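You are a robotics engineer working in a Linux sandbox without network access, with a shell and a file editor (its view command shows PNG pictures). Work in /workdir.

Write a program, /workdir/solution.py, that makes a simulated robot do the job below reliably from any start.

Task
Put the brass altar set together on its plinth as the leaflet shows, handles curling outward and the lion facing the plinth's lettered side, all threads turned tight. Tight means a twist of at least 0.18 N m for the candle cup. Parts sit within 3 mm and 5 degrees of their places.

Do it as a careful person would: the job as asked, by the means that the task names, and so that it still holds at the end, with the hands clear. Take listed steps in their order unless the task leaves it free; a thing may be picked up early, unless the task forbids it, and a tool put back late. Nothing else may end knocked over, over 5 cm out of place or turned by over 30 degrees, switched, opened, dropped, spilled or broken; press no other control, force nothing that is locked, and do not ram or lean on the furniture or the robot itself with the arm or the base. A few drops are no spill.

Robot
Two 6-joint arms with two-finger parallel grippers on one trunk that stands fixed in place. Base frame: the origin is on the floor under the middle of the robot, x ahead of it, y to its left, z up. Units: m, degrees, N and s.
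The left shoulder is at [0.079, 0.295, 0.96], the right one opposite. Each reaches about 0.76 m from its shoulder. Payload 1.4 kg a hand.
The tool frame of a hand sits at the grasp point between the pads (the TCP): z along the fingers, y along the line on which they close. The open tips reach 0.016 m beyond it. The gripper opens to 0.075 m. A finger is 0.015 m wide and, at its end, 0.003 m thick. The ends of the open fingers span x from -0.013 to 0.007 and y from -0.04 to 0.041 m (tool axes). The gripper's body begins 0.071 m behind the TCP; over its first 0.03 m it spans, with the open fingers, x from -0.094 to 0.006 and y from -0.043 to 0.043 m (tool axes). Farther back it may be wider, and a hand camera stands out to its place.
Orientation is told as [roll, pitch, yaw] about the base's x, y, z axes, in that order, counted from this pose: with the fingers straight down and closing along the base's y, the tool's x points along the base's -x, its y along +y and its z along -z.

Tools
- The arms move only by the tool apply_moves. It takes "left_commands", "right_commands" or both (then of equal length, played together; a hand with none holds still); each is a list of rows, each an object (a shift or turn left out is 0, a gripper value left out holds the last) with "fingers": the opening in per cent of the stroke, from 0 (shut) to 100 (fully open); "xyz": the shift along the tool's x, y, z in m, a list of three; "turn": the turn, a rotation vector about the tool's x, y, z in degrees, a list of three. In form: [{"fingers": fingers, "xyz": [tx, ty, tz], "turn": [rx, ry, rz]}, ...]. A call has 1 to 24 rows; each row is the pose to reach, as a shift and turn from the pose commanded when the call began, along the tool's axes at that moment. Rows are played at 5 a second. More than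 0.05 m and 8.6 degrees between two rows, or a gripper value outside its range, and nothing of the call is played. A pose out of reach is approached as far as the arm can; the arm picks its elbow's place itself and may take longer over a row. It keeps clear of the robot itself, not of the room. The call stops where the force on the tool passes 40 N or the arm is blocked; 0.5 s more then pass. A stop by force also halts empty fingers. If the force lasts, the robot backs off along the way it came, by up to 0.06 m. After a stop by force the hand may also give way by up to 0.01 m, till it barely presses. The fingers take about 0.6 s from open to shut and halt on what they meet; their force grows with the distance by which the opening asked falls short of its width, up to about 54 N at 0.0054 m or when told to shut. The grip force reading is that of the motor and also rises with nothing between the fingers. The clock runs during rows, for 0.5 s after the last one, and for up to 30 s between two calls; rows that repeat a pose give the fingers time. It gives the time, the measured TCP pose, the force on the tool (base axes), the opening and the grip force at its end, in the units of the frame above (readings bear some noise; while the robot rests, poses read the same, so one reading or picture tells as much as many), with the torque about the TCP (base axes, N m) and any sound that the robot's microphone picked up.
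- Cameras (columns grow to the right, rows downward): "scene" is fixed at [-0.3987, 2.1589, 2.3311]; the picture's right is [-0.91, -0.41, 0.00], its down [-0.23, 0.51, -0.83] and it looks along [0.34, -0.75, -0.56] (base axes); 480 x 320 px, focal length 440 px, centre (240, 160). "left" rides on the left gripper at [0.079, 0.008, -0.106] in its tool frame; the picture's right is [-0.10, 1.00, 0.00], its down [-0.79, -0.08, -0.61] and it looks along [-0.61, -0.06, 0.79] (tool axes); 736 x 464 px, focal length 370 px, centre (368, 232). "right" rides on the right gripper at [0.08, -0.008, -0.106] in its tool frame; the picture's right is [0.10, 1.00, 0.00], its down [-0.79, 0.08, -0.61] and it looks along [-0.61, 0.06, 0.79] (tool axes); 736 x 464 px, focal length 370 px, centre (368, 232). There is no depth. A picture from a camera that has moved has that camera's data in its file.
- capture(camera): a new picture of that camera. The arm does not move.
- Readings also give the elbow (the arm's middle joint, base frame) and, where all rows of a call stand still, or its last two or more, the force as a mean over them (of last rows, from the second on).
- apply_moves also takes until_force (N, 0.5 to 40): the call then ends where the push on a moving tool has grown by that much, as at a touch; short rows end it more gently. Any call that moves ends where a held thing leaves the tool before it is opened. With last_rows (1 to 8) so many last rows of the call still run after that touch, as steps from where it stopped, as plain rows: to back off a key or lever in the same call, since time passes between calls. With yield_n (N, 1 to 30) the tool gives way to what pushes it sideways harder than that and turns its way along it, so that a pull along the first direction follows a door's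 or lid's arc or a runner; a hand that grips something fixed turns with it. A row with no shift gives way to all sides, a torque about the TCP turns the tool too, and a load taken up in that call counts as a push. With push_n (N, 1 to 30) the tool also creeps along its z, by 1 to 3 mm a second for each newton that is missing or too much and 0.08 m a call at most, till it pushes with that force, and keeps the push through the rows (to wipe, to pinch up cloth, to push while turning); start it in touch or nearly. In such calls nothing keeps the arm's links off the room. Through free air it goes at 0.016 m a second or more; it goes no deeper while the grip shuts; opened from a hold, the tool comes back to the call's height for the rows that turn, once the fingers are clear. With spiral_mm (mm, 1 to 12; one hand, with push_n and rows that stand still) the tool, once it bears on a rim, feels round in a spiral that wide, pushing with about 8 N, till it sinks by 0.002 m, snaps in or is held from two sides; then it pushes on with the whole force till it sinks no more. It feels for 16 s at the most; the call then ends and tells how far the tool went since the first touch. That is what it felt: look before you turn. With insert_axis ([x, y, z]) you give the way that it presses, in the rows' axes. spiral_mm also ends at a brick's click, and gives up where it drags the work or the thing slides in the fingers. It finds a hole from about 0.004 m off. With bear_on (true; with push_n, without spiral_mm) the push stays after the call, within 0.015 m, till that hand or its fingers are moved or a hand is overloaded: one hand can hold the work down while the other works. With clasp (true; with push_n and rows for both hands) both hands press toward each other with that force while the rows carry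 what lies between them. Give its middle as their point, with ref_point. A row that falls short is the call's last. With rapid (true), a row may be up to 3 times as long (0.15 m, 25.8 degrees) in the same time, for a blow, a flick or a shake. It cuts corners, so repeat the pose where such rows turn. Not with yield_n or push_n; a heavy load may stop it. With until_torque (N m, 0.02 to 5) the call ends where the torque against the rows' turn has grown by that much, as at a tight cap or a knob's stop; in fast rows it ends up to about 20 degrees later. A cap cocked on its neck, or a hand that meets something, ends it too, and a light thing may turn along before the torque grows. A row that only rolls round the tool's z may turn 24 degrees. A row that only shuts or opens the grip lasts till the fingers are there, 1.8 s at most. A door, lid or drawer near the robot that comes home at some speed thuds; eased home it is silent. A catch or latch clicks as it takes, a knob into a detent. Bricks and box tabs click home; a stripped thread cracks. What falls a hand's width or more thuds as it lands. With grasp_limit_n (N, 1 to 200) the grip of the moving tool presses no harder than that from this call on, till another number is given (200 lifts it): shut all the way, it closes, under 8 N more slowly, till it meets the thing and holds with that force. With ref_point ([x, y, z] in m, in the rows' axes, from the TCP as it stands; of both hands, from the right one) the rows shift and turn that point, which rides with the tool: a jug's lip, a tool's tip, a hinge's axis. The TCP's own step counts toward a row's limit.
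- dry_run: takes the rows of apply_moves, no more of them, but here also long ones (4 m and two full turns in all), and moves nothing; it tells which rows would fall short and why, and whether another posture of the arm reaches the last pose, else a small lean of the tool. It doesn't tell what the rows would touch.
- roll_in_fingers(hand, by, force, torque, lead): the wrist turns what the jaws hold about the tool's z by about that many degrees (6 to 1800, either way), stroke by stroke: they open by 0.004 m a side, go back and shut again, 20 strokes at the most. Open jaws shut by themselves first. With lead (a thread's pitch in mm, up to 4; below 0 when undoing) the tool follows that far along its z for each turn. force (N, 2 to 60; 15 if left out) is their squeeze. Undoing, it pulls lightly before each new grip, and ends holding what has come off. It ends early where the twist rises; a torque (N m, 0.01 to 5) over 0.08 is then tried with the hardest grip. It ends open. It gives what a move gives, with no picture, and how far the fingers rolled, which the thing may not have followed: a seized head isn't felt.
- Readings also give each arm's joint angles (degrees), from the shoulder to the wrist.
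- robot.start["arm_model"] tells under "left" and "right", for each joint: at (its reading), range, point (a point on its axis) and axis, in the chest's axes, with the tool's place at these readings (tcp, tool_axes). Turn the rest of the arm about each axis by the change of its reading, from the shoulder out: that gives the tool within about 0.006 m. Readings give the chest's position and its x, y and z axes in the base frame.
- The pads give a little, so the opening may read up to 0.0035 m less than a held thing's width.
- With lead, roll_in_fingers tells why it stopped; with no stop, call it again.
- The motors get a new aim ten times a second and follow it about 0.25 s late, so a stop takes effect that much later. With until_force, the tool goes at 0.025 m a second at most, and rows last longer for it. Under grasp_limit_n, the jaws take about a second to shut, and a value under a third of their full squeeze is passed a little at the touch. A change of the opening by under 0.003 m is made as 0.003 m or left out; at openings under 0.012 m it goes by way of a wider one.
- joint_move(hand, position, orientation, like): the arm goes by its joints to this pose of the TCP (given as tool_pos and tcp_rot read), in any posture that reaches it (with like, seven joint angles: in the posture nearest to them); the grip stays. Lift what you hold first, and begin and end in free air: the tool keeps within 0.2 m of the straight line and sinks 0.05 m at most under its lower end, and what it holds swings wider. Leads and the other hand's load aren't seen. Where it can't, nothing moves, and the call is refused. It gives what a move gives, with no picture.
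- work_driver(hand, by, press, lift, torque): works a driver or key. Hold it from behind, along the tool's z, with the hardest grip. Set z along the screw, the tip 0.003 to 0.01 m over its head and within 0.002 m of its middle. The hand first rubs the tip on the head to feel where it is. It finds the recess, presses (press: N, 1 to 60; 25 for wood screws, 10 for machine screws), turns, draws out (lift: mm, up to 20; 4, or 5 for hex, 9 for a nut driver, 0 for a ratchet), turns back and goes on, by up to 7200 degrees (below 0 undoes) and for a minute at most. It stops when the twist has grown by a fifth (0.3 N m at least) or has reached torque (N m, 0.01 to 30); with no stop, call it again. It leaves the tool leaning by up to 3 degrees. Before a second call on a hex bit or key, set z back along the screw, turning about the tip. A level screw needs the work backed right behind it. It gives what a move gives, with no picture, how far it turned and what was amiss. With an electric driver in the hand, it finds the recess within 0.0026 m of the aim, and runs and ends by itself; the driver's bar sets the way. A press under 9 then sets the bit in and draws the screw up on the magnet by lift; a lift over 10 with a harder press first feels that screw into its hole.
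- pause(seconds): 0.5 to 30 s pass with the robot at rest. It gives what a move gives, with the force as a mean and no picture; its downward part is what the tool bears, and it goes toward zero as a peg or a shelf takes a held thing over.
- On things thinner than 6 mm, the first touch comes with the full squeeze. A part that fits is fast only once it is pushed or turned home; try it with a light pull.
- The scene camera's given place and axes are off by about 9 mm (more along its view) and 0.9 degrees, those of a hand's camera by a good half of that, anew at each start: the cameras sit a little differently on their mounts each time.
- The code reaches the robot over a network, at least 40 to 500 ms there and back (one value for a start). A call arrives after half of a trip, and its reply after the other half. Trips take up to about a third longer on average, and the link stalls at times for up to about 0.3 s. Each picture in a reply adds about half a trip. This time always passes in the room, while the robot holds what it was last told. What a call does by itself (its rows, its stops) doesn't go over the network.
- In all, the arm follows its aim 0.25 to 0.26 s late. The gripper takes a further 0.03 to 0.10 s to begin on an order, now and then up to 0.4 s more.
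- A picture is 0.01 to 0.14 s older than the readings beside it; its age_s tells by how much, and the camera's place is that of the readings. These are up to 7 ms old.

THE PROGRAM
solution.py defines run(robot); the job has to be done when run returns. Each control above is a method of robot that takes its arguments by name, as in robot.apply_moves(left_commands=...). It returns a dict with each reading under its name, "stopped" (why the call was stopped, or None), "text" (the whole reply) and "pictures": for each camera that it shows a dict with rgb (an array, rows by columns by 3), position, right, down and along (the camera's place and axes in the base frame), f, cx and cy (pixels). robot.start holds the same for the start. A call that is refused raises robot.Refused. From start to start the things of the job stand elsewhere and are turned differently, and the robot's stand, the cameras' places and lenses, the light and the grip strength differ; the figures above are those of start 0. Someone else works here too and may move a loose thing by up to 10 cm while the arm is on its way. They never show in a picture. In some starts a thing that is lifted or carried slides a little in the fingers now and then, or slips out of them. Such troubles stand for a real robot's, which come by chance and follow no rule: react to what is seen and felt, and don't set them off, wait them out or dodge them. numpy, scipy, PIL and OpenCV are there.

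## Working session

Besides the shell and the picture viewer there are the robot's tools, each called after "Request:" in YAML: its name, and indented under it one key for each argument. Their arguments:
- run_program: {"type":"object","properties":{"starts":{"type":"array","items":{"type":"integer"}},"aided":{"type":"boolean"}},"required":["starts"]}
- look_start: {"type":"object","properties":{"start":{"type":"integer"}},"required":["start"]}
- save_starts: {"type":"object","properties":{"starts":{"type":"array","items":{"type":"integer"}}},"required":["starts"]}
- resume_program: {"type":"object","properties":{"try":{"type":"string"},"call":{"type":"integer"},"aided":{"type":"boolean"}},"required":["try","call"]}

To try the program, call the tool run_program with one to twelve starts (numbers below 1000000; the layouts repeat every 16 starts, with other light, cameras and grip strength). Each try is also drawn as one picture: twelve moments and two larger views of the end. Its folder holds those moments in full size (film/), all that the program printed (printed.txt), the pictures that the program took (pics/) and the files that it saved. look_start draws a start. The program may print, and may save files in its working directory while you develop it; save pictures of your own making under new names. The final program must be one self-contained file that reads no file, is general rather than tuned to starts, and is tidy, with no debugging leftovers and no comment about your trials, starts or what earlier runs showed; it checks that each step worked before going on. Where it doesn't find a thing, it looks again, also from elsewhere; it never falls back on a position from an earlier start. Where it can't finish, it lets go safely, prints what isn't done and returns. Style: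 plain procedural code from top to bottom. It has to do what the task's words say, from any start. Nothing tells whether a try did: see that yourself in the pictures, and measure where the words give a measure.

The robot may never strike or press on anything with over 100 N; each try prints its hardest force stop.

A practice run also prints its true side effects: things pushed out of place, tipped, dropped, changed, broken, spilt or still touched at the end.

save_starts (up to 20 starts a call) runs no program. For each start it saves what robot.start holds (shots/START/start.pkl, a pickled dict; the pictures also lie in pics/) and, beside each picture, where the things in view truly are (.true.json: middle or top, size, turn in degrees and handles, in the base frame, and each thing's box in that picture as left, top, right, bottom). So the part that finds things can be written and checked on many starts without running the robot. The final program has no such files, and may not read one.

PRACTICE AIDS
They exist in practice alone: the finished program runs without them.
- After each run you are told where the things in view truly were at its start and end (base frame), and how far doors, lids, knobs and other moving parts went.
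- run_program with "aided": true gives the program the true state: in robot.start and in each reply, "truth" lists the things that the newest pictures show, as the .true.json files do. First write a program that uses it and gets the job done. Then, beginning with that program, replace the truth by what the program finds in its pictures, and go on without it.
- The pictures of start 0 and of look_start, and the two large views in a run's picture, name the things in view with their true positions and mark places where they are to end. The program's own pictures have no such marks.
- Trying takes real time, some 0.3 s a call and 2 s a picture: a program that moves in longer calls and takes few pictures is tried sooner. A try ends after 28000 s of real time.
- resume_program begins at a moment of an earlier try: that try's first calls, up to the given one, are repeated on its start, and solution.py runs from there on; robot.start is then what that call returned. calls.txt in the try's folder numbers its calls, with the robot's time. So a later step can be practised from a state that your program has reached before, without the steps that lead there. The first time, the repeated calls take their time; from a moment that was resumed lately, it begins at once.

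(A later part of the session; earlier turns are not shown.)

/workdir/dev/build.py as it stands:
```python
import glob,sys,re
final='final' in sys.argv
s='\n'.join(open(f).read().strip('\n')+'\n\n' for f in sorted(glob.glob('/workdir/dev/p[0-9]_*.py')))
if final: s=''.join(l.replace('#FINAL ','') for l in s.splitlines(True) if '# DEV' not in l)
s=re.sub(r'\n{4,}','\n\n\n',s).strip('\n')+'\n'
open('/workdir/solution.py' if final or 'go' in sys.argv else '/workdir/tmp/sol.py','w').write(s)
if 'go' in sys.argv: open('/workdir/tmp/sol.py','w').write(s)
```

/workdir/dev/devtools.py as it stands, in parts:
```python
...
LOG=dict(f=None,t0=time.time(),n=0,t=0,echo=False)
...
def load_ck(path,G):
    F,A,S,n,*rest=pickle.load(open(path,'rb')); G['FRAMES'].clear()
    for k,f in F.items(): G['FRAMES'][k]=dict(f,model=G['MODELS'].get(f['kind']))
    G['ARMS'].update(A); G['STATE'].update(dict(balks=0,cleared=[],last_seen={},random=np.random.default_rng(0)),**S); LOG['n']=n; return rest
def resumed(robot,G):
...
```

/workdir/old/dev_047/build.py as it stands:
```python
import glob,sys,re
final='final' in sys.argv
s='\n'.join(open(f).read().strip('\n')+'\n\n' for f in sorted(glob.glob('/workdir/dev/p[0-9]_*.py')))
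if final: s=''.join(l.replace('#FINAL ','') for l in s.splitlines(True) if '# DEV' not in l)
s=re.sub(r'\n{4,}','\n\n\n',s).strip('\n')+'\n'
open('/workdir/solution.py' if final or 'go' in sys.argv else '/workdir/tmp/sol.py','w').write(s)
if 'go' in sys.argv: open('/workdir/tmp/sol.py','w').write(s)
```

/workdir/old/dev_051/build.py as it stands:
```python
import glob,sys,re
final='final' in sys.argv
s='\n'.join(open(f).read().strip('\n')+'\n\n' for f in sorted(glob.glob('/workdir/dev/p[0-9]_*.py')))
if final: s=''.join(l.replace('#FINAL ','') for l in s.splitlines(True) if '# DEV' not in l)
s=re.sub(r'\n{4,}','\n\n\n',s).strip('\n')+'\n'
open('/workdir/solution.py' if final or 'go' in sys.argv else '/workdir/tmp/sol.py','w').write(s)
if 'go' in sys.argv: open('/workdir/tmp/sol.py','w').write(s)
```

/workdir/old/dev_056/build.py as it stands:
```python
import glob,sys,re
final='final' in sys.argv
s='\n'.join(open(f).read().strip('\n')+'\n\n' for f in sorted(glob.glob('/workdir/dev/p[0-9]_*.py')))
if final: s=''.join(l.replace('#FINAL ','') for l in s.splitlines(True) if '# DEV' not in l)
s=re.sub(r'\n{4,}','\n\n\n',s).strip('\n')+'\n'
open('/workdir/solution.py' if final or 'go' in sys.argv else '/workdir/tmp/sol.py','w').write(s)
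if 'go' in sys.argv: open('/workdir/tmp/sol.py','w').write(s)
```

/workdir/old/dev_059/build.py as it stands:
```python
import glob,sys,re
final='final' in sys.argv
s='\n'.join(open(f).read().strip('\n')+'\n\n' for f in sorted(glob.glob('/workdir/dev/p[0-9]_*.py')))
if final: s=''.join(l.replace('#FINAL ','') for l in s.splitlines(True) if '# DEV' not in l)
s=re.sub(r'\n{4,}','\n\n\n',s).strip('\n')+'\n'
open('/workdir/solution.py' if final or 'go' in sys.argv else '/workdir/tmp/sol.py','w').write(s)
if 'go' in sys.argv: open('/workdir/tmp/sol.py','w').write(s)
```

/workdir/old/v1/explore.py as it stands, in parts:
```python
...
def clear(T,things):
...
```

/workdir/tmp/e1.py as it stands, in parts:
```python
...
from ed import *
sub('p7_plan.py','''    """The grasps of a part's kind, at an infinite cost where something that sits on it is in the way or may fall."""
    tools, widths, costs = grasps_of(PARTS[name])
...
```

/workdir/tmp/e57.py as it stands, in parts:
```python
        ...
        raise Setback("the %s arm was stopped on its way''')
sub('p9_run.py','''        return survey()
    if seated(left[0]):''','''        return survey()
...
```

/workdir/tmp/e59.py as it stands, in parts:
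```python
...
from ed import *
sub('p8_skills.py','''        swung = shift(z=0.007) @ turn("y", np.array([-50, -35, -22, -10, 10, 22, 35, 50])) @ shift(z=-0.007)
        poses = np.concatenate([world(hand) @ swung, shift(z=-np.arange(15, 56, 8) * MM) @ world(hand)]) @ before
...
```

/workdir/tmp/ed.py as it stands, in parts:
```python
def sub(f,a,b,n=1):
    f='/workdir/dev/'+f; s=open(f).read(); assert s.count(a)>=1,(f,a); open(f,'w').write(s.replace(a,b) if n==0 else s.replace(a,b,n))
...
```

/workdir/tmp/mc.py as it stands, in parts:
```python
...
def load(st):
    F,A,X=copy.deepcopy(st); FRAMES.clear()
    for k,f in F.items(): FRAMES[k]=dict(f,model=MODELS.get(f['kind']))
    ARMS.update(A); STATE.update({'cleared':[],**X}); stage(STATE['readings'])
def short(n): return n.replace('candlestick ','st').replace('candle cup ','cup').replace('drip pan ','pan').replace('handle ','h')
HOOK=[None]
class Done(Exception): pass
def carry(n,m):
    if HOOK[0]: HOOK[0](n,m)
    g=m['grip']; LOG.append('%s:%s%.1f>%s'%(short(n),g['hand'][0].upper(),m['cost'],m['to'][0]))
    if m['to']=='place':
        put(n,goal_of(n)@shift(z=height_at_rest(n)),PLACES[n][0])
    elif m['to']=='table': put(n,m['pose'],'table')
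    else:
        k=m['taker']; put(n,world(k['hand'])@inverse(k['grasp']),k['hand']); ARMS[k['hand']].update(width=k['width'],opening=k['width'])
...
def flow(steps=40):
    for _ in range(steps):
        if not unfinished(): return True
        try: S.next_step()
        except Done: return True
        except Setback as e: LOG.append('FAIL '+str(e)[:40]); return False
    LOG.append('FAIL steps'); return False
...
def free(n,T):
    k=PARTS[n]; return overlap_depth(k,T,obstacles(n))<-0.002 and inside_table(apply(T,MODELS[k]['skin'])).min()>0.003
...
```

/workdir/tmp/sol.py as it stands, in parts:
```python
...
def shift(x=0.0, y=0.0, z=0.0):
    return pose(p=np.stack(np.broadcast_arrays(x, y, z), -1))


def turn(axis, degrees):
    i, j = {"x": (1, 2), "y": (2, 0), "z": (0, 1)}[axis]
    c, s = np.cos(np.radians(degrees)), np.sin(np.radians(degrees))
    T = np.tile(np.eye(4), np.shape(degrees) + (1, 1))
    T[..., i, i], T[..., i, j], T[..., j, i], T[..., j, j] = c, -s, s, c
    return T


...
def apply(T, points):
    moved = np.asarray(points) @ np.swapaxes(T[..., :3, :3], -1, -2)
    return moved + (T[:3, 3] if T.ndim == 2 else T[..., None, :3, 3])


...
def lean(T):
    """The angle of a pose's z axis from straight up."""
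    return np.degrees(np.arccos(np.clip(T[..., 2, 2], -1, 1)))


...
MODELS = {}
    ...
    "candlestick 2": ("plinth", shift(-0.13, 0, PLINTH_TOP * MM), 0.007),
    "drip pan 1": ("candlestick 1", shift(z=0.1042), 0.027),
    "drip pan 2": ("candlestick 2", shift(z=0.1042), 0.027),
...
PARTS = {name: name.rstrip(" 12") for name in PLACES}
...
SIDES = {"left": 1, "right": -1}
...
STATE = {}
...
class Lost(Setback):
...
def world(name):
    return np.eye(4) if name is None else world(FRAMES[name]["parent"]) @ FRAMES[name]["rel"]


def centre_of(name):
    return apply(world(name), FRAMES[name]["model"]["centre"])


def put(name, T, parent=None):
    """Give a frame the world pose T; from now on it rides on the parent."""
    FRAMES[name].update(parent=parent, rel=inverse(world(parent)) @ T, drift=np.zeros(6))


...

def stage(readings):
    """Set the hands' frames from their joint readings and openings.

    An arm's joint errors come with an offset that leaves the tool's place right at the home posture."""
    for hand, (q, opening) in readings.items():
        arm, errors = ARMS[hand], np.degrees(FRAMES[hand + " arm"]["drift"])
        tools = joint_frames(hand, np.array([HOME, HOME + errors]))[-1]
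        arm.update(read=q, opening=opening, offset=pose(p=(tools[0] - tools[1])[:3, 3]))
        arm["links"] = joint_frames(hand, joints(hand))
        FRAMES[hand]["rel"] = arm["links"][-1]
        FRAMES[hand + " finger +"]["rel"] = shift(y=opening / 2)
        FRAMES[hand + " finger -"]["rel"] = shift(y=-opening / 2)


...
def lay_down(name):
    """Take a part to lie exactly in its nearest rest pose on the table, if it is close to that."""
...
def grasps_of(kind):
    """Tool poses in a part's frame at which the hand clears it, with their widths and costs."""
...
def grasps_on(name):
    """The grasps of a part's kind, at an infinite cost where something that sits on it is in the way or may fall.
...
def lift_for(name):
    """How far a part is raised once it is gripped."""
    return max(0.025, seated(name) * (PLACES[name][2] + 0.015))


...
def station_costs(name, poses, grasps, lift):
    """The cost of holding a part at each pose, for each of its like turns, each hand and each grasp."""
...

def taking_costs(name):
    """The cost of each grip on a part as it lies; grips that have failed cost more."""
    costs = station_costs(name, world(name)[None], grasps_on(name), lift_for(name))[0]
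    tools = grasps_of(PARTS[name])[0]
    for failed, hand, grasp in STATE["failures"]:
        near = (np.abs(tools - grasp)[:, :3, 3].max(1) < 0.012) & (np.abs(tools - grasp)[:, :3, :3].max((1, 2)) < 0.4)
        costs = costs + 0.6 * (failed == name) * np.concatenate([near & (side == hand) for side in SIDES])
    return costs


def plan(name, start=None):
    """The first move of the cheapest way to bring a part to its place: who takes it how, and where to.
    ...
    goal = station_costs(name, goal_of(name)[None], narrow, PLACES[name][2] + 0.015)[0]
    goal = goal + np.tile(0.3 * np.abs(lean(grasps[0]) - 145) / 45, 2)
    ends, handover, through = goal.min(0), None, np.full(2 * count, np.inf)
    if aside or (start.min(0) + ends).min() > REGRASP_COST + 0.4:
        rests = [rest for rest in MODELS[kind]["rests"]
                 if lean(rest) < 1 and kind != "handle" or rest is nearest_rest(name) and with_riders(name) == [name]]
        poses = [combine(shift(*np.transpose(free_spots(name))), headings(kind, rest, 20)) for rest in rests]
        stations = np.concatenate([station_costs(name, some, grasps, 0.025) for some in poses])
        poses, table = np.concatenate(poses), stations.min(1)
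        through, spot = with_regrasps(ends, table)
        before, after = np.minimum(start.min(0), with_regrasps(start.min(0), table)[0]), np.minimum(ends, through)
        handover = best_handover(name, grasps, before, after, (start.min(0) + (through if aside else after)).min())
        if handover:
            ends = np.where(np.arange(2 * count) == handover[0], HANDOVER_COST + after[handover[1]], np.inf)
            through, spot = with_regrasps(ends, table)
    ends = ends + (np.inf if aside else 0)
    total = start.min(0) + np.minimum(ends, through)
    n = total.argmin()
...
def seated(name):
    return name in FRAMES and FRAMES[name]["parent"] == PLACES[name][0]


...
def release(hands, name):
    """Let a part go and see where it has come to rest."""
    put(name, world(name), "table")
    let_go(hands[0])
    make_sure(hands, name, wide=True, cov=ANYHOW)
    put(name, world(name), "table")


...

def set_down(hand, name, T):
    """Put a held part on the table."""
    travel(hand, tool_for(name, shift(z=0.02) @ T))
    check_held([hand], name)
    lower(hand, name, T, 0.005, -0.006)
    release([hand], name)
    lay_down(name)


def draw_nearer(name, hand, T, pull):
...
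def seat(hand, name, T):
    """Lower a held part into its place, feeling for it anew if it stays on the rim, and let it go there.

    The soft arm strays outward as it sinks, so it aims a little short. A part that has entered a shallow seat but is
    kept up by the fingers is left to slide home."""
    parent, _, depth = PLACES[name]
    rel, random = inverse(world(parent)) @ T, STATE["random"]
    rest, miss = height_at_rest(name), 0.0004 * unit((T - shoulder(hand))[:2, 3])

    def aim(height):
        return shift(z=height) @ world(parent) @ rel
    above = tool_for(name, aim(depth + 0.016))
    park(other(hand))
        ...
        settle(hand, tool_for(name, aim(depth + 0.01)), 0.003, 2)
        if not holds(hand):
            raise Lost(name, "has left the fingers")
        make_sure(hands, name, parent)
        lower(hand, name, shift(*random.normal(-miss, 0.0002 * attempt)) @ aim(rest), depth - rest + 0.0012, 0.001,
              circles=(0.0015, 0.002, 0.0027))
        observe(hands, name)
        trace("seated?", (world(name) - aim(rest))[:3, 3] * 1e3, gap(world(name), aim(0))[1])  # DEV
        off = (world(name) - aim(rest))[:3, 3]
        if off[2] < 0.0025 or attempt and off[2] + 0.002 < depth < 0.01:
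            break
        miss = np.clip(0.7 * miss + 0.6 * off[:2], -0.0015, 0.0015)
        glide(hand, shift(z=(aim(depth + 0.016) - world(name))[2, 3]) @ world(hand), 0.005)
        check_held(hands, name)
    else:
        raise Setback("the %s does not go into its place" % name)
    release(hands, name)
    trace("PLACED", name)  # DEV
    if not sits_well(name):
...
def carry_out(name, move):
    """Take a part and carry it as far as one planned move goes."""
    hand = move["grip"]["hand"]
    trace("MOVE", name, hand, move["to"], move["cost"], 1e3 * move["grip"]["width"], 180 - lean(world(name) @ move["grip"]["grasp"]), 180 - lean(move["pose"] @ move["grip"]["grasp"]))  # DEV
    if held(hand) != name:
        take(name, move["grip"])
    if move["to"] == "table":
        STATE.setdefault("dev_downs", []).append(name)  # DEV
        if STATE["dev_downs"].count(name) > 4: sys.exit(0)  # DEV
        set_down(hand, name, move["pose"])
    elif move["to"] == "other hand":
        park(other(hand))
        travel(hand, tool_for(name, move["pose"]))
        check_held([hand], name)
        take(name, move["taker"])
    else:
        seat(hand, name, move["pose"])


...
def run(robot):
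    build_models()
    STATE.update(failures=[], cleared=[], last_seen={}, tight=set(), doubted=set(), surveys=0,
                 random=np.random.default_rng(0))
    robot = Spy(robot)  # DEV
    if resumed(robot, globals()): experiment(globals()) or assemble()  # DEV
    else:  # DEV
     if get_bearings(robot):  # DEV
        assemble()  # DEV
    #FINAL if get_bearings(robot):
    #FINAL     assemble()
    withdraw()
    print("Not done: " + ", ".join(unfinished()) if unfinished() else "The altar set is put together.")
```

```bash
cd /workdir && python3 dev/build.py && cp tmp/sol.py tmp/sol_b.py && cat > tmp/t61.py <<'E'
import sys; sys.path.insert(0,'tmp')
from mc import *
n='drip pan 1'
for ang in map(int,sys.argv[1:]):
    devtools.load_ck('runs/060_start93/ck/0464.pkl',vars(S)); stage(STATE['readings']); STATE['failures']=[]; STATE['set_down']=[]
    m=plan(n); STATE['failures'].append((n,m['grip']['hand'],m['grip']['listed']))
    m2=plan(n); STATE['failures'].append((n,m2['grip']['hand'],m2['grip']['listed']))
    T=shift(*apply(turn('z',ang),[0.07,0,0]))@world(n)
    if free(n,T): put(n,T,'table')
    def hook(x,m):
        if x!=n: raise Done()
        if 'excuse' in vars(S): S.excuse(x)
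    LOG.clear(); HOOK[0]=hook; flow(6); print(ang,free(n,T),[(k['to'],k['grip']['hand'],round(180-lean(k['grip']['listed']))) for k in (m,m2)],' '.join(LOG),flush=True)
E
(SOL=tmp/sol_b.py timeout 400 python3 tmp/t61.py 0 90 & SOL=tmp/sol_b.py timeout 400 python3 tmp/t61.py 180 270; wait)
```

```text
180 True [('place', 'right', 40), ('place', 'right', 40)] pan1:R1.1>p
0 True [('place', 'right', 40), ('place', 'right', 40)] pan1:R1.1>p
270 True [('place', 'right', 40), ('place', 'right', 40)] pan1:R1.1>p
90 True [('place', 'right', 40), ('place', 'right', 40)] pan1:R1.1>p
```

```bash
cd /workdir && sed -n '/^\[382 /,/^\[446 /p' runs/060_start95/trace.txt | cut -c1-200 | head -80
```

```text
[382 673 1363]   see [1.42 1.43 1.43 1.43] censer 0.70/372 ash cup 0.91/122 handle 1 0.86/138 handle 2 0.87/199 plinth 0.92/157 rings 0.54/49 [-0.18 -0.33  0.15  0.13  0.2  -0.32] [-0.19  0.08  0.2   
[382 673 1364] PLACED handle 2
[382 673 1364]   misfit handle 2 [-0.06  1.53  1.29] 2.07
[382 673 1364] CK lid
[382 673 1364] MOVE lid left place 1.11 58.00 30.20 30.11
[383 684 1375]   miss right 639.47 1.75 0.58 0.39
[385 690 1382]   miss left 319.97 3.66 0.11 0.23
[386 690 1383]   see [1.52 1.5 ] lid 0.89/225 [ 0.17 -0.11  0.06  0.14 -0.07 -0.04] [ 0.84  1.16 -0.03  0.04 -0.05  0.78]
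[388 692 1387]   see [1.42] lid 0.82/264 [ 0.23 -0.09  0.07  0.13 -0.09 -0.05] [ 0.61  1.35 -0.03  0.04 -0.06  1.05]
[392 697 1392] grasp error [-0.05  0.78  0.46 -0.12 -0.11  0.11]
[393 699 1395] closed 56.30 58.00 55.10
[395 701 1399]   see [1.47 1.47] lid 0.86/287 [0. 0. 0. 0. 0. 0.] [ 0.95 -0.12 -1.12 -0.48  0.62 -0.03]
[397 710 1415]   miss left 344.37 4.56 0.98 0.88
[397 710 1415]   watch 1.64 0.25 [-0.56 -0.69  0.47] 0.01
[398 715 1424]   miss right 615.79 1.18 0.51 0.58
[400 715 1434]   see [1.44 1.44 1.45 1.43] censer 0.79/245 ash cup 0.91/51 handle 1 0.92/60 handle 2 0.92/47 lid 0.82/280 plinth 0.90/225 rings 0.51/72 [ 0.03  0.04 -0.17 -0.01  0.48  0.07] [ 0.07 -0.
[403 725 1455]   see [1.45] censer 0.76/224 ash cup 0.88/30 handle 1 0.92/63 handle 2 0.92/56 lid 0.84/245 plinth 0.88/223 rings 0.54/76 [ 0.    0.03 -0.16  0.01  0.49  0.06] [ 0.05 -0.01  0.12  0.23 
[403 725 1455]   lower [ 1.15  1.72 18.53] 0.00 0.59 [0.6, -0.1, 0.2]
[404 729 1460]   lower [ 1.19 -0.47 15.38] -1.16 0.40 [1.6, 0.0, -0.5]
[405 730 1461]   lower [-0.27 -0.42 13.59] -0.36 0.24 [1.9, -0.6, -0.8]
[406 731 1462]   lower [ 0.03 -0.42 12.59] 0.82 0.24 [0.5, -0.5, -0.6]
[407 732 1464]   lower [ 0.33 -0.32 11.59] 1.41 0.24 [0.3, -0.6, -0.2]
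[408 733 1465]   lower [-0.58 -0.23  8.79] -0.09 0.24 [1.3, -0.1, -0.4]
[409 734 1466]   lower [-0.04 -0.14  7.2 ] 0.31 0.29 [-2.0, -0.1, -1.7]
[410 735 1468]   lower [-0.17  0.04  6.11] 1.23 0.33 [-0.1, 0.3, -1.1]
[411 736 1469]   lower [ 0.16 -0.44  4.8 ] 1.91 0.39 [-1.1, 1.3, 0.4]
[412 737 1471]   lower [ 2.34 -1.09  4.23] 3.35 0.93 [-0.5, 1.6, 3.8]
[413 738 1474]   lower [ 2.22 -0.45  4.04] 4.31 0.89 [0.5, 0.6, 4.4]
[414 741 1482]   lower [ 3.59 -1.4   3.84] 4.30 0.75 [0.4, 0.1, 6.8]
[415 744 1489]   lower [ 2.63 -1.93  4.24] 4.90 0.93 [2.5, 0.9, 6.0]
[416 747 1495]   lower [ 2.24 -1.49  4.26] 4.52 0.67 [1.4, -0.5, 6.3]
[419 748 1502]   see [1.45] censer 0.78/261 ash cup 0.79/11 handle 1 0.92/58 handle 2 0.74/39 lid 0.83/222 plinth 0.90/223 rings 0.57/72 [-0.04  0.06 -0.19 -0.04  0.38 -0.02] [ 0.01  0.    0.16  0.17 
[419 748 1503] seated? [-0.43 -0.48  4.61] 1.11
[422 753 1522]   see [1.42 1.42 1.43 1.43] censer 0.79/201 ash cup 0.92/33 handle 1 0.93/54 handle 2 0.83/45 lid 0.81/265 plinth 0.92/224 rings 0.50/73 [-0.06  0.13 -0.1  -0.04  0.47 -0.01] [ 0.01  0.
[425 763 1538]   see [1.42] censer 0.78/223 ash cup 0.93/37 handle 1 0.93/55 handle 2 0.90/55 lid 0.81/261 plinth 0.87/220 rings 0.51/73 [ 0.02  0.1  -0.18 -0.04  0.41  0.07] [ 0.01  0.02  0.16  0.17 
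[425 763 1538]   lower [-1.1  -0.75 19.12] 0.00 0.49 [-3.2, 0.5, -2.7]
[426 766 1543]   lower [ 0.19 -1.65 18.25] 1.13 0.22 [-1.3, 0.2, -1.2]
[427 767 1545]   lower [ 0.25 -1.56 16.95] 1.27 0.28 [-0.3, 0.5, 0.1]
[428 768 1547]   lower [ 0.15 -0.07 12.95] -1.37 0.41 [2.2, -0.5, -2.3]
[429 769 1549]   lower [ 0.37  0.44 11.64] 0.01 0.41 [1.4, 0.4, -0.7]
[430 770 1551]   lower [-0.36  0.22  9.05] -0.58 0.34 [0.4, -0.5, -0.4]
[431 771 1553]   lower [-0.64  0.33  7.45] -0.19 0.26 [0.2, -0.5, -0.6]
[432 772 1555]   lower [0.2  0.11 6.94] 1.30 0.22 [-0.6, 1.3, -0.7]
[433 773 1556]   lower [0.49 0.7  5.04] 1.40 0.22 [0.8, 0.5, 0.5]
[434 774 1559]   lower [0.6  0.4  4.54] 2.90 0.22 [-1.3, 0.5, 2.3]
[435 776 1562]   lower [ 3.14 -1.19  3.98] 3.95 0.65 [1.3, 0.7, 5.4]
[436 778 1571]   lower [ 3.03 -1.    3.88] 4.40 0.98 [1.5, 0.8, 5.7]
[437 782 1581]   lower [ 2.66 -1.21  3.66] 4.28 0.97 [1.5, -0.1, 6.4]
[438 785 1591]   lower [ 2.74 -1.45  3.87] 4.71 0.97 [1.2, 1.4, 7.1]
[441 786 1599]   see [1.43] censer 0.78/257 ash cup 0.75/9 handle 1 0.93/55 handle 2 0.72/40 lid 0.82/227 plinth 0.87/233 rings 0.56/75 [-0.02 -0.04 -0.11 -0.03  0.41  0.01] [-0.    0.02  0.16  0.19  
[441 786 1600] seated? [-0.63  0.4   4.12] 1.36
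[446 793 1626]   see [1.58 1.57 1.57 1.58] censer 0.81/226 ash cup 0.75/9 handle 1 0.94/66 handle 2 0.96/81 lid 0.94/234 plinth 0.93/224 rings 0.55/73 [ 0.27  0.08 -0.1  -0.11  0.42  0.01] [ 0.01  0.0
```

```bash
cd /workdir && ls runs/059_start93 && ls runs/059_start93/pics | wc -l && head -3 runs/059_start93/calls.txt | cut -c1-300 && sed -n 455,600p runs/059_start93/calls.txt | cut -c1-110 | awk 'NR%1==0' | head -150; cat tmp/pm.py
```

```text
calls.txt
film
film.png
pics
printed.txt
solution.py
668
1 7.3 s apply_moves
2 8.3 s apply_moves
3 11.6 s apply_moves
455 732.1 s capture
456 734.0 s apply_moves
457 734.2 s capture
458 738.2 s apply_moves
459 739.7 s apply_moves
460 740.0 s capture
461 742.0 s apply_moves
462 742.2 s capture
463 744.5 s apply_moves
464 744.7 s capture
465 746.6 s apply_moves
466 746.8 s capture
467 748.9 s apply_moves
468 749.1 s capture
469 751.0 s apply_moves
470 751.2 s capture
471 775.3 s apply_moves
472 779.1 s apply_moves
473 779.4 s capture
474 781.4 s apply_moves
475 781.6 s capture
476 782.8 s apply_moves
477 783.9 s apply_moves
478 784.9 s apply_moves
479 785.8 s apply_moves
480 786.8 s apply_moves
481 788.0 s apply_moves
482 789.5 s apply_moves
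483 789.8 s capture
484 791.2 s apply_moves
485 796.7 s apply_moves
486 797.0 s capture
487 798.5 s apply_moves
488 799.4 s apply_moves
489 800.4 s apply_moves
490 801.3 s apply_moves
491 802.2 s apply_moves
492 803.2 s apply_moves
493 804.1 s apply_moves
494 805.1 s apply_moves
495 806.1 s apply_moves
496 807.0 s apply_moves
497 808.0 s apply_moves
498 809.0 s apply_moves
499 809.9 s apply_moves
500 811.9 s apply_moves
501 813.3 s apply_moves
502 814.6 s apply_moves
503 814.9 s capture
504 817.2 s apply_moves
505 818.3 s apply_moves
506 818.5 s capture
507 820.6 s apply_moves
508 820.8 s capture
509 822.1 s apply_moves
510 823.0 s apply_moves
511 824.2 s apply_moves
512 825.1 s apply_moves
513 826.5 s apply_moves
514 828.1 s apply_moves
515 828.3 s capture
516 830.0 s apply_moves
517 830.2 s capture
518 831.7 s apply_moves
519 832.7 s apply_moves
520 833.6 s apply_moves
521 834.6 s apply_moves
522 835.5 s apply_moves
523 836.5 s apply_moves
524 837.5 s apply_moves
525 838.4 s apply_moves
526 839.4 s apply_moves
527 840.3 s apply_moves
528 841.3 s apply_moves
529 842.3 s apply_moves
530 843.2 s apply_moves
531 845.2 s apply_moves
532 846.6 s apply_moves
533 847.9 s apply_moves
534 848.2 s capture
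535 850.6 s apply_moves
536 851.7 s apply_moves
537 852.0 s capture
538 854.1 s apply_moves
539 854.3 s capture
540 855.5 s apply_moves
541 856.7 s apply_moves
542 857.6 s apply_moves
543 858.8 s apply_moves
544 860.3 s apply_moves
545 860.5 s capture
546 862.2 s apply_moves
547 862.5 s capture
548 864.0 s apply_moves
549 864.9 s apply_moves
550 865.9 s apply_moves
551 866.8 s apply_moves
552 867.8 s apply_moves
553 868.7 s apply_moves
554 869.6 s apply_moves
555 870.6 s apply_moves
556 871.6 s apply_moves
557 872.6 s apply_moves
558 873.5 s apply_moves
559 874.5 s apply_moves
560 875.5 s apply_moves
561 877.9 s apply_moves
562 879.2 s apply_moves
563 880.6 s apply_moves
564 880.8 s capture
565 883.4 s apply_moves
566 884.5 s apply_moves
567 884.7 s capture
568 886.6 s apply_moves
569 887.5 s apply_moves
570 887.8 s capture
571 889.1 s apply_moves
572 890.2 s apply_moves
573 891.2 s apply_moves
574 892.3 s apply_moves
575 893.9 s apply_moves
576 894.1 s capture
577 895.7 s apply_moves
578 896.0 s capture
579 897.4 s apply_moves
580 898.4 s apply_moves
581 899.3 s apply_moves
582 900.3 s apply_moves
583 901.2 s apply_moves
584 902.1 s apply_moves
585 903.1 s apply_moves
586 904.0 s apply_moves
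587 905.0 s apply_moves
588 905.9 s apply_moves
589 906.8 s apply_moves
590 907.8 s apply_moves
591 908.7 s apply_moves
592 911.1 s apply_moves
593 912.5 s apply_moves
594 913.9 s apply_moves
595 914.1 s capture
596 916.6 s apply_moves
597 917.7 s apply_moves
598 918.0 s capture
599 920.0 s apply_moves
600 920.3 s capture
# montage of a run's own pictures: pm.py RUN idx,idx,... | a:b:step  cols scale
import sys,glob,cv2,numpy as np,os
d=sorted(glob.glob('/workdir/runs/%s*'%sys.argv[1]))[0]
fs=sorted([f for f in glob.glob(d+'/pics/*.png') if 'scene' not in f],key=lambda f:int(os.path.basename(f).split('_')[0]))
a,b,s=map(int,sys.argv[2].split(':')); sel=fs[a:b:s]; cols=int(sys.argv[3]); sc=float(sys.argv[4]); ims=[]
for f in sel:
    im=cv2.resize(cv2.imread(f)[::-1,::-1],None,fx=sc,fy=sc,interpolation=cv2.INTER_AREA); cv2.putText(im,'%d %s'%(fs.index(f),os.path.basename(f)[:-4]),(3,im.shape[0]-5),0,0.45,(0,0,255),1); ims.append(im)
while len(ims)%cols: ims.append(np.zeros_like(ims[0]))
cv2.imwrite('/workdir/tmp/m.png',np.vstack([np.hstack(ims[r:r+cols]) for r in range(0,len(ims),cols)])); print(len(fs),len(sel))
```

```bash
cd /workdir && grep -n capture runs/059_start93/calls.txt | awk '{print NR, $1}' | sed -n '135,190p' | tr '\n' ';'; echo; ls runs/059_start93/pics | head -6; cat runs/059_start93/pics/$(ls runs/059_start93/pics | grep json | tail -1)
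```

```text
135 515:515;136 517:517;137 534:534;138 537:537;139 539:539;140 545:545;141 547:547;142 564:564;143 567:567;144 570:570;145 576:576;146 578:578;147 595:595;148 598:598;149 600:600;150 607:607;151 609:609;152 626:626;153 629:629;154 631:631;155 638:638;156 640:640;157 657:657;158 660:660;159 662:662;160 668:668;161 670:670;162 687:687;163 690:690;164 692:692;165 699:699;166 701:701;167 718:718;168 721:721;169 723:723;170 729:729;171 731:731;172 748:748;173 751:751;174 753:753;175 760:760;176 762:762;177 780:780;178 783:783;179 785:785;180 792:792;181 795:795;182 813:813;183 816:816;184 818:818;185 825:825;186 827:827;187 845:845;188 848:848;189 851:851;190 857:857;
000_left.json
000_left.png
000_right.json
000_right.png
000_scene.json
000_scene.png
{"position": [0.4345, -0.4311, 0.9252], "right": [-0.9883, 0.1478, -0.0372], "down": [0.0932, 0.7795, 0.6194], "along": [0.1205, 0.6087, -0.7842], "f": 370.1, "cx": 368.0, "cy": 232.0, "age_s": 0.031}
```

```bash
cd /workdir && python3 tmp/pm.py 059_start93 110:142:1 6 0.4 && python3 - <<'E'
import glob,json,os
fs=sorted([f for f in glob.glob('/workdir/runs/059_start93/pics/*.json') if 'scene' not in f],key=lambda f:int(os.path.basename(f).split('_')[0]))
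for i in range(110,146):
    j=json.load(open(fs[i])); print(i,os.path.basename(fs[i]),j['position'],j['along'])
E
```

```text
333 32
110 476_right.json [0.4056, 0.1594, 0.8432] [0.6903, 0.4907, 0.5318]
111 477_left.json [0.4959, 0.4668, 0.8762] [0.2234, -0.9693, -0.1031]
112 483_right.json [0.361, -0.201, 0.8399] [0.742, -0.6458, -0.1802]
113 486_right.json [0.4042, -0.5054, 0.8446] [0.4797, 0.8536, -0.2032]
114 487_right.json [0.4042, -0.5054, 0.8446] [0.4797, 0.8536, -0.2031]
115 490_left.json [0.1267, 0.4784, 1.0988] [0.6779, 0.3451, -0.6492]
116 491_right.json [0.4053, -0.5051, 0.8447] [0.4769, 0.8552, -0.203]
117 494_left.json [0.1664, 0.4562, 1.1128] [0.5651, 0.017, -0.8248]
118 496_left.json [0.2873, 0.4497, 1.0712] [0.8154, 0.0829, -0.573]
119 498_left.json [0.2941, 0.2593, 1.0706] [0.8112, -0.0472, -0.5829]
120 500_left.json [0.1722, 0.2612, 1.1159] [0.5432, -0.0298, -0.8391]
121 502_left.json [0.1688, 0.0909, 1.1124] [0.5534, -0.1023, -0.8265]
122 504_left.json [0.2849, 0.0861, 1.0727] [0.7933, -0.1601, -0.5873]
123 507_right.json [0.1443, -0.4674, 1.1052] [0.6339, -0.0589, -0.7712]
124 510_right.json [0.274, -0.4618, 1.071] [0.8714, -0.09, -0.4823]
125 512_right.json [0.2828, -0.2586, 1.0675] [0.8732, 0.0816, -0.4804]
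126 514_right.json [0.1566, -0.2583, 1.1046] [0.6397, 0.0729, -0.7652]
127 516_right.json [0.1506, -0.0794, 1.1016] [0.6265, 0.1998, -0.7534]
128 518_right.json [0.2745, -0.0741, 1.0714] [0.8477, 0.227, -0.4795]
129 521_right.json [0.5012, -0.2927, 0.9264] [0.0793, -0.6175, -0.7825]
130 524_right.json [0.4975, -0.2906, 0.8936] [0.0781, -0.6175, -0.7827]
131 532_right.json [0.4973, -0.2905, 0.8882] [0.0719, -0.616, -0.7845]
132 535_right.json [0.4322, -0.4296, 0.8915] [0.1153, 0.6007, -0.7912]
133 552_right.json [0.4353, -0.43, 0.9242] [0.1121, 0.6006, -0.7916]
134 555_right.json [0.4341, -0.4293, 0.9246] [0.1176, 0.6049, -0.7876]
135 557_right.json [0.4347, -0.4288, 0.8966] [0.1217, 0.6048, -0.787]
136 565_right.json [0.4363, -0.4294, 0.8896] [0.1153, 0.6088, -0.7849]
137 567_right.json [0.4339, -0.429, 0.8891] [0.1125, 0.6091, -0.7851]
138 584_right.json [0.4338, -0.4287, 0.9232] [0.1199, 0.6087, -0.7843]
139 587_right.json [0.4335, -0.43, 0.924] [0.1217, 0.6077, -0.7847]
140 589_right.json [0.4336, -0.4297, 0.8972] [0.1233, 0.608, -0.7843]
141 595_right.json [0.4359, -0.4287, 0.892] [0.1085, 0.6011, -0.7918]
142 597_right.json [0.4331, -0.4302, 0.8892] [0.1135, 0.601, -0.7912]
143 615_right.json [0.4353, -0.4299, 0.9228] [0.112, 0.6021, -0.7905]
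144 618_right.json [0.4349, -0.4299, 0.9241] [0.1147, 0.6061, -0.7871]
145 621_right.json [0.4347, -0.4305, 0.895] [0.1187, 0.6094, -0.7839]
```

View /workdir/tmp/m.png

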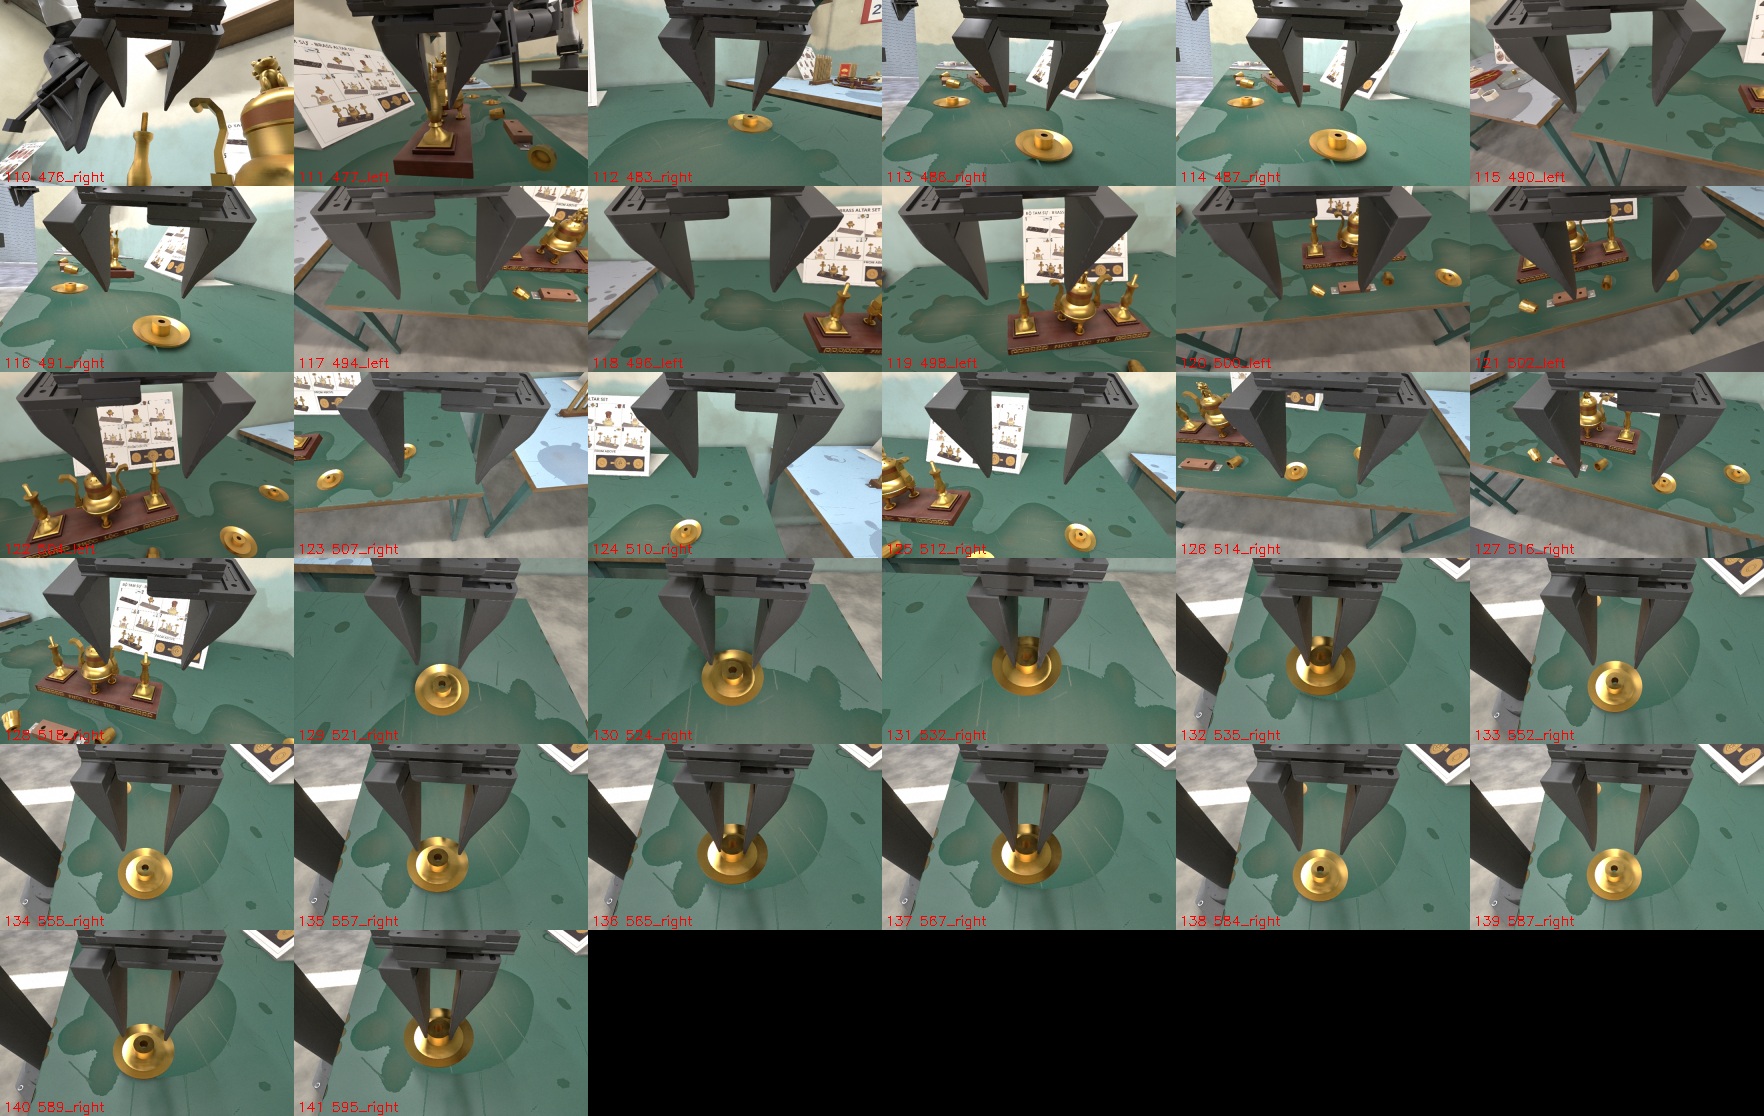

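```bash
cd /workdir && grep -n -A16 "^PLACES" dev/p*.py | cut -c1-170 && grep -n -A8 "^def headings" dev/p*.py && grep -n -A8 "^def apply" dev/p1_geometry.py && cat tmp/res.sh && cp tmp/sol_b.py tmp/sol_old.py && python3 - <<'E'
import sys; sys.path.insert(0,'tmp')
from ed import *
sub('p9_run.py','''        STATE.setdefault("dev_downs", []).append(name)  # DEV
        if STATE["dev_downs"].count(name) > 4: sys.exit(0)  # DEV
''','')
sub('p7_plan.py','''def taking_costs(name):
    """The cost of each grip on a part as it lies; grips that have failed cost more."""
    costs = station_costs(name, world(name)[None], grasps_on(name), lift_for(name))[0]
    tools = grasps_of(PARTS[name])[0]
    for failed, hand, grasp in STATE["failures"]:
        near = (np.abs(tools - grasp)[:, :3, 3].max(1) < 0.012) & (np.abs(tools - grasp)[:, :3, :3].max((1, 2)) < 0.4)
        costs = costs + 0.6 * (failed == name) * np.concatenate([near & (side == hand) for side in SIDES])
    return costs
''','''def failure_costs(name, tools):
    """What each hand's grasps cost more, wherever the part is taken, for being like ones that have failed on it."""
    costs = np.zeros(2 * len(tools))
    for failed, hand, grasp in STATE["failures"]:
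        near = (np.abs(tools - grasp)[:, :3, 3].max(1) < 0.012) & (np.abs(tools - grasp)[:, :3, :3].max((1, 2)) < 0.4)
        costs += 0.6 * (failed == name) * np.concatenate([near & (side == hand) for side in SIDES])
    return costs


def repeat_costs(name, poses):
    """What poses on the table cost more for being where the part was set down before, so that no round is endless."""
    centres, costs = apply(poses, MODELS[PARTS[name]]["centre"][None])[:, 0], np.zeros(len(poses))
    for part, spot in STATE["set_down"]:
        costs += 0.3 * (part == name) * (np.linalg.norm((centres - spot)[:, :2], axis=1) < 0.04)
    return costs


def taking_costs(name):
    """The cost of each grip on a part as it lies."""
    grasps = grasps_on(name)
    return station_costs(name, world(name)[None], grasps, lift_for(name))[0] + failure_costs(name, grasps[0])
''')
sub('p7_plan.py','''        poses, table = np.concatenate(poses), stations.min(1)
''','''        poses = np.concatenate(poses)
        table = stations.min(1) + failure_costs(name, grasps[0]) + repeat_costs(name, poses)[:, None]
''')
sub('p8_skills.py','''    release([hand], name)
    lay_down(name)
''','''    release([hand], name)
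    lay_down(name)
    STATE["set_down"].append((name, centre_of(name)))
''')
sub('p9_run.py','''failures=[], cleared=[], last_seen={}''','''failures=[], set_down=[], cleared=[], last_seen={}''')
sub('p8_skills.py','''        off = (world(name) - aim(rest))[:3, 3]
        if off[2] < 0.0025 or attempt and off[2] + 0.002 < depth < 0.01:
''','''        off, entered = (world(name) - aim(rest))[:3, 3], 0.003 - 0.001 * attempt if name == "lid" else 0.002
        if off[2] < 0.0025 or attempt and off[2] + entered < depth < 0.01:
''')
sub('p8_skills.py','''    kept up by the fingers is left to slide home."""''','''    kept up by the fingers is left to slide home; the lid, which cannot topple, from a little higher at each attempt."""''')
E
sed -i 's/dict(balks=0,cleared=\[\],/dict(balks=0,set_down=[],cleared=[],/' dev/devtools.py && sed -i "s/STATE.update({'cleared':\[\],/STATE.update({'cleared':[],'set_down':[],/; s/elif m\['to'\]=='table': put(n,m\['pose'\],'table')/elif m['to']=='table': put(n,m['pose'],'table'); STATE['set_down'].append((n,centre_of(n)))/" tmp/mc.py && python3 dev/build.py && cp tmp/sol.py tmp/sol_b.py && cat > tmp/t62.py <<'E'
import sys; sys.path.insert(0,'tmp')
from mc import *
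n='drip pan 1'
for extra in (0,1,2):
    devtools.load_ck('runs/060_start93/ck/0464.pkl',vars(S)); stage(STATE['readings']); STATE['failures']=[]
    m=plan(n); STATE['failures']+=[(n,m['grip']['hand'],m['grip']['listed'])]*2; seen=[]
    for _ in range(extra):
        m=plan(n); seen.append((m['to'],round(m['cost'],2),round(180-lean(m['grip']['listed']))))
        if m['to']=='place': STATE['failures'].append((n,m['grip']['hand'],m['grip']['listed']))
    def hook(x,m):
        if x!=n: raise Done()
    LOG.clear(); HOOK[0]=hook; flow(6); print(os.environ['SOL'],extra,seen,' '.join(LOG),flush=True)
E
(SOL=tmp/sol_old.py timeout 300 python3 tmp/t62.py & SOL=tmp/sol_b.py timeout 300 python3 tmp/t62.py; wait)
```

```text
dev/p2_shapes.py:115:PLACES = {
dev/p2_shapes.py-116-    "censer": ("plinth", shift(z=PLINTH_TOP * MM), 0.006),
dev/p2_shapes.py-117-    "ash cup": ("censer", shift(z=0.063), 0.034),
dev/p2_shapes.py-118-    "handle 1": ("censer", shift(0.0494, 0, 0.051), 0.015),
dev/p2_shapes.py-119-    "handle 2": ("censer", shift(-0.0494, 0, 0.051) @ turn("z", 180), 0.015),
dev/p2_shapes.py-120-    "lid": ("ash cup", shift(z=0.038), 0.008),
dev/p2_shapes.py-121-    "candlestick 1": ("plinth", shift(0.13, 0, PLINTH_TOP * MM), 0.007),
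dev/p2_shapes.py-122-    "candlestick 2": ("plinth", shift(-0.13, 0, PLINTH_TOP * MM), 0.007),
dev/p2_shapes.py-123-    "drip pan 1": ("candlestick 1", shift(z=0.1042), 0.027),
dev/p2_shapes.py-124-    "drip pan 2": ("candlestick 2", shift(z=0.1042), 0.027),
dev/p2_shapes.py-125-    "candle cup 1": ("candlestick 1", shift(z=0.1202), 0.011),
dev/p2_shapes.py-126-    "candle cup 2": ("candlestick 2", shift(z=0.1202), 0.011),
dev/p2_shapes.py-127-}
dev/p2_shapes.py-128-PARTS = {name: name.rstrip(" 12") for name in PLACES}
dev/p2_shapes.py-129-
dev/p2_shapes.py-130-
dev/p2_shapes.py-131-def symmetries(kind):
dev/p2_shapes.py:135:def headings(kind, rest, step=15):
dev/p2_shapes.py-136-    """A rest pose turned about the vertical, in all the ways that differ."""
dev/p2_shapes.py-137-    return turn("z", np.arange(0, 360 / (FOLDS[kind] if abs(rest[2, 2]) > 0.99 else 1), step)) @ rest
dev/p2_shapes.py-138-
dev/p2_shapes.py-139-
dev/p2_shapes.py-140-def rest_poses(kind):
dev/p2_shapes.py-141-    """The poses in which a part lies still on a level surface, with its centre over the origin."""
dev/p2_shapes.py-142-    centre = MODELS[kind]["centre"]
dev/p2_shapes.py-143-    planes = ConvexHull(MODELS[kind]["hull"] - centre).equations
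51:def apply(T, points):
52-    moved = np.asarray(points) @ np.swapaxes(T[..., :3, :3], -1, -2)
53-    return moved + (T[:3, 3] if T.ndim == 2 else T[..., None, :3, 3])
54-
55-
56-def combine(*stacks):
57-    """Every product of one pose from each stack."""
58-    T = np.eye(4)[None]
59-    for stack_of_poses in stacks:
# res.sh RUN CALL : prepare resume
ls /workdir/runs/$1*/ck/$(printf %04d $2).pkl > /workdir/tmp/resume.txt; cat /workdir/tmp/resume.txt; python3 /workdir/dev/build.py go
tmp/sol_b.py 0 [] pan1:R1.1>p
tmp/sol_old.py 0 [] pan1:R1.1>p
tmp/sol_b.py 1 [('place', np.float64(1.09), 35)] pan1:R1.5>p
tmp/sol_old.py 1 [('place', np.float64(1.09), 35)] pan1:R1.5>p
tmp/sol_b.py 2 [('place', np.float64(1.09), 35), ('place', np.float64(1.51), 40)] pan1:R1.6>t pan1:L0.3>p
tmp/sol_old.py 2 [('place', np.float64(1.09), 35), ('place', np.float64(1.51), 40)] pan1:R1.5>t pan1:R1.5>t pan1:R1.5>t pan1:R1.5>t pan1:R1.5>t pan1:R1.5>t FAIL steps
```

```bash
cd /workdir && cat > tmp/exp.py <<'E'
move = plan("lid"); move["grip"]["grasp"] = move["grip"]["grasp"] @ shift(z=0.0028)
try:
    carry_out("lid", move); print("lid seated", seated("lid"))
except Setback as e:
    print("Setback:", e)
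E
touch tmp/exp_on && bash tmp/res.sh 060_start95 382
```

```text
/workdir/runs/060_start95/ck/0382.pkl
```

Request:
resume_program:
  try: "060_start95"
  call: 382

```text
start 95: the program ran to its end; ended at 878 s after 105 calls; force stops 0; side effects: none; picture: runs/061_start95/film.png
truly, at the start (base frame, m): wooden plinth middle [0.499, 0.133, 0.757], turned -90.0 degrees; copper ash cup middle [0.359, 0.339, 0.763], turned 4.0 degrees; lion lid middle [0.53, 0.493, 0.771], turned 65.0 degrees; curled handle middle [0.468, -0.093, 0.747], turned 64.0 degrees; brass candlestick middle [0.536, -0.212, 0.806], turned 149.0 degrees; drip pan middle [0.396, -0.194, 0.748], turned 18.0 degrees; curled handle middle [0.609, 0.164, 0.747], turned 0.0 degrees; brass candlestick middle [0.495, -0.316, 0.806], turned 14.0 degrees; drip pan middle [0.353, 0.016, 0.748], turned 112.0 degrees; candle cup middle [0.602, 0.035, 0.755], turned 99.0 degrees; candle cup middle [0.381, -0.088, 0.755], turned 77.0 degrees
truly, at the end (base frame, m): wooden plinth middle [0.498, 0.133, 0.757], turned -89.0 degrees; brass censer middle [0.499, 0.133, 0.815], turned -89.0 degrees; copper ash cup middle [0.499, 0.133, 0.853], turned 20.0 degrees; lion lid middle [0.498, 0.133, 0.899], turned -89.0 degrees; curled handle middle [0.499, 0.078, 0.86], turned -89.0 degrees; brass candlestick middle [0.536, -0.212, 0.806], turned 149.0 degrees; drip pan middle [0.396, -0.194, 0.748], turned 18.0 degrees; curled handle middle [0.498, 0.188, 0.86], turned 91.0 degrees; brass candlestick middle [0.495, -0.316, 0.806], turned 14.0 degrees; drip pan middle [0.353, 0.016, 0.748], turned 112.0 degrees; candle cup middle [0.336, 0.508, 0.755], turned -129.0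 degrees; candle cup middle [0.381, -0.088, 0.755], turned 77.0 degrees
lid seated True
Not done: candlestick 1, candlestick 2, drip pan 1, drip pan 2, candle cup 1, candle cup 2
```

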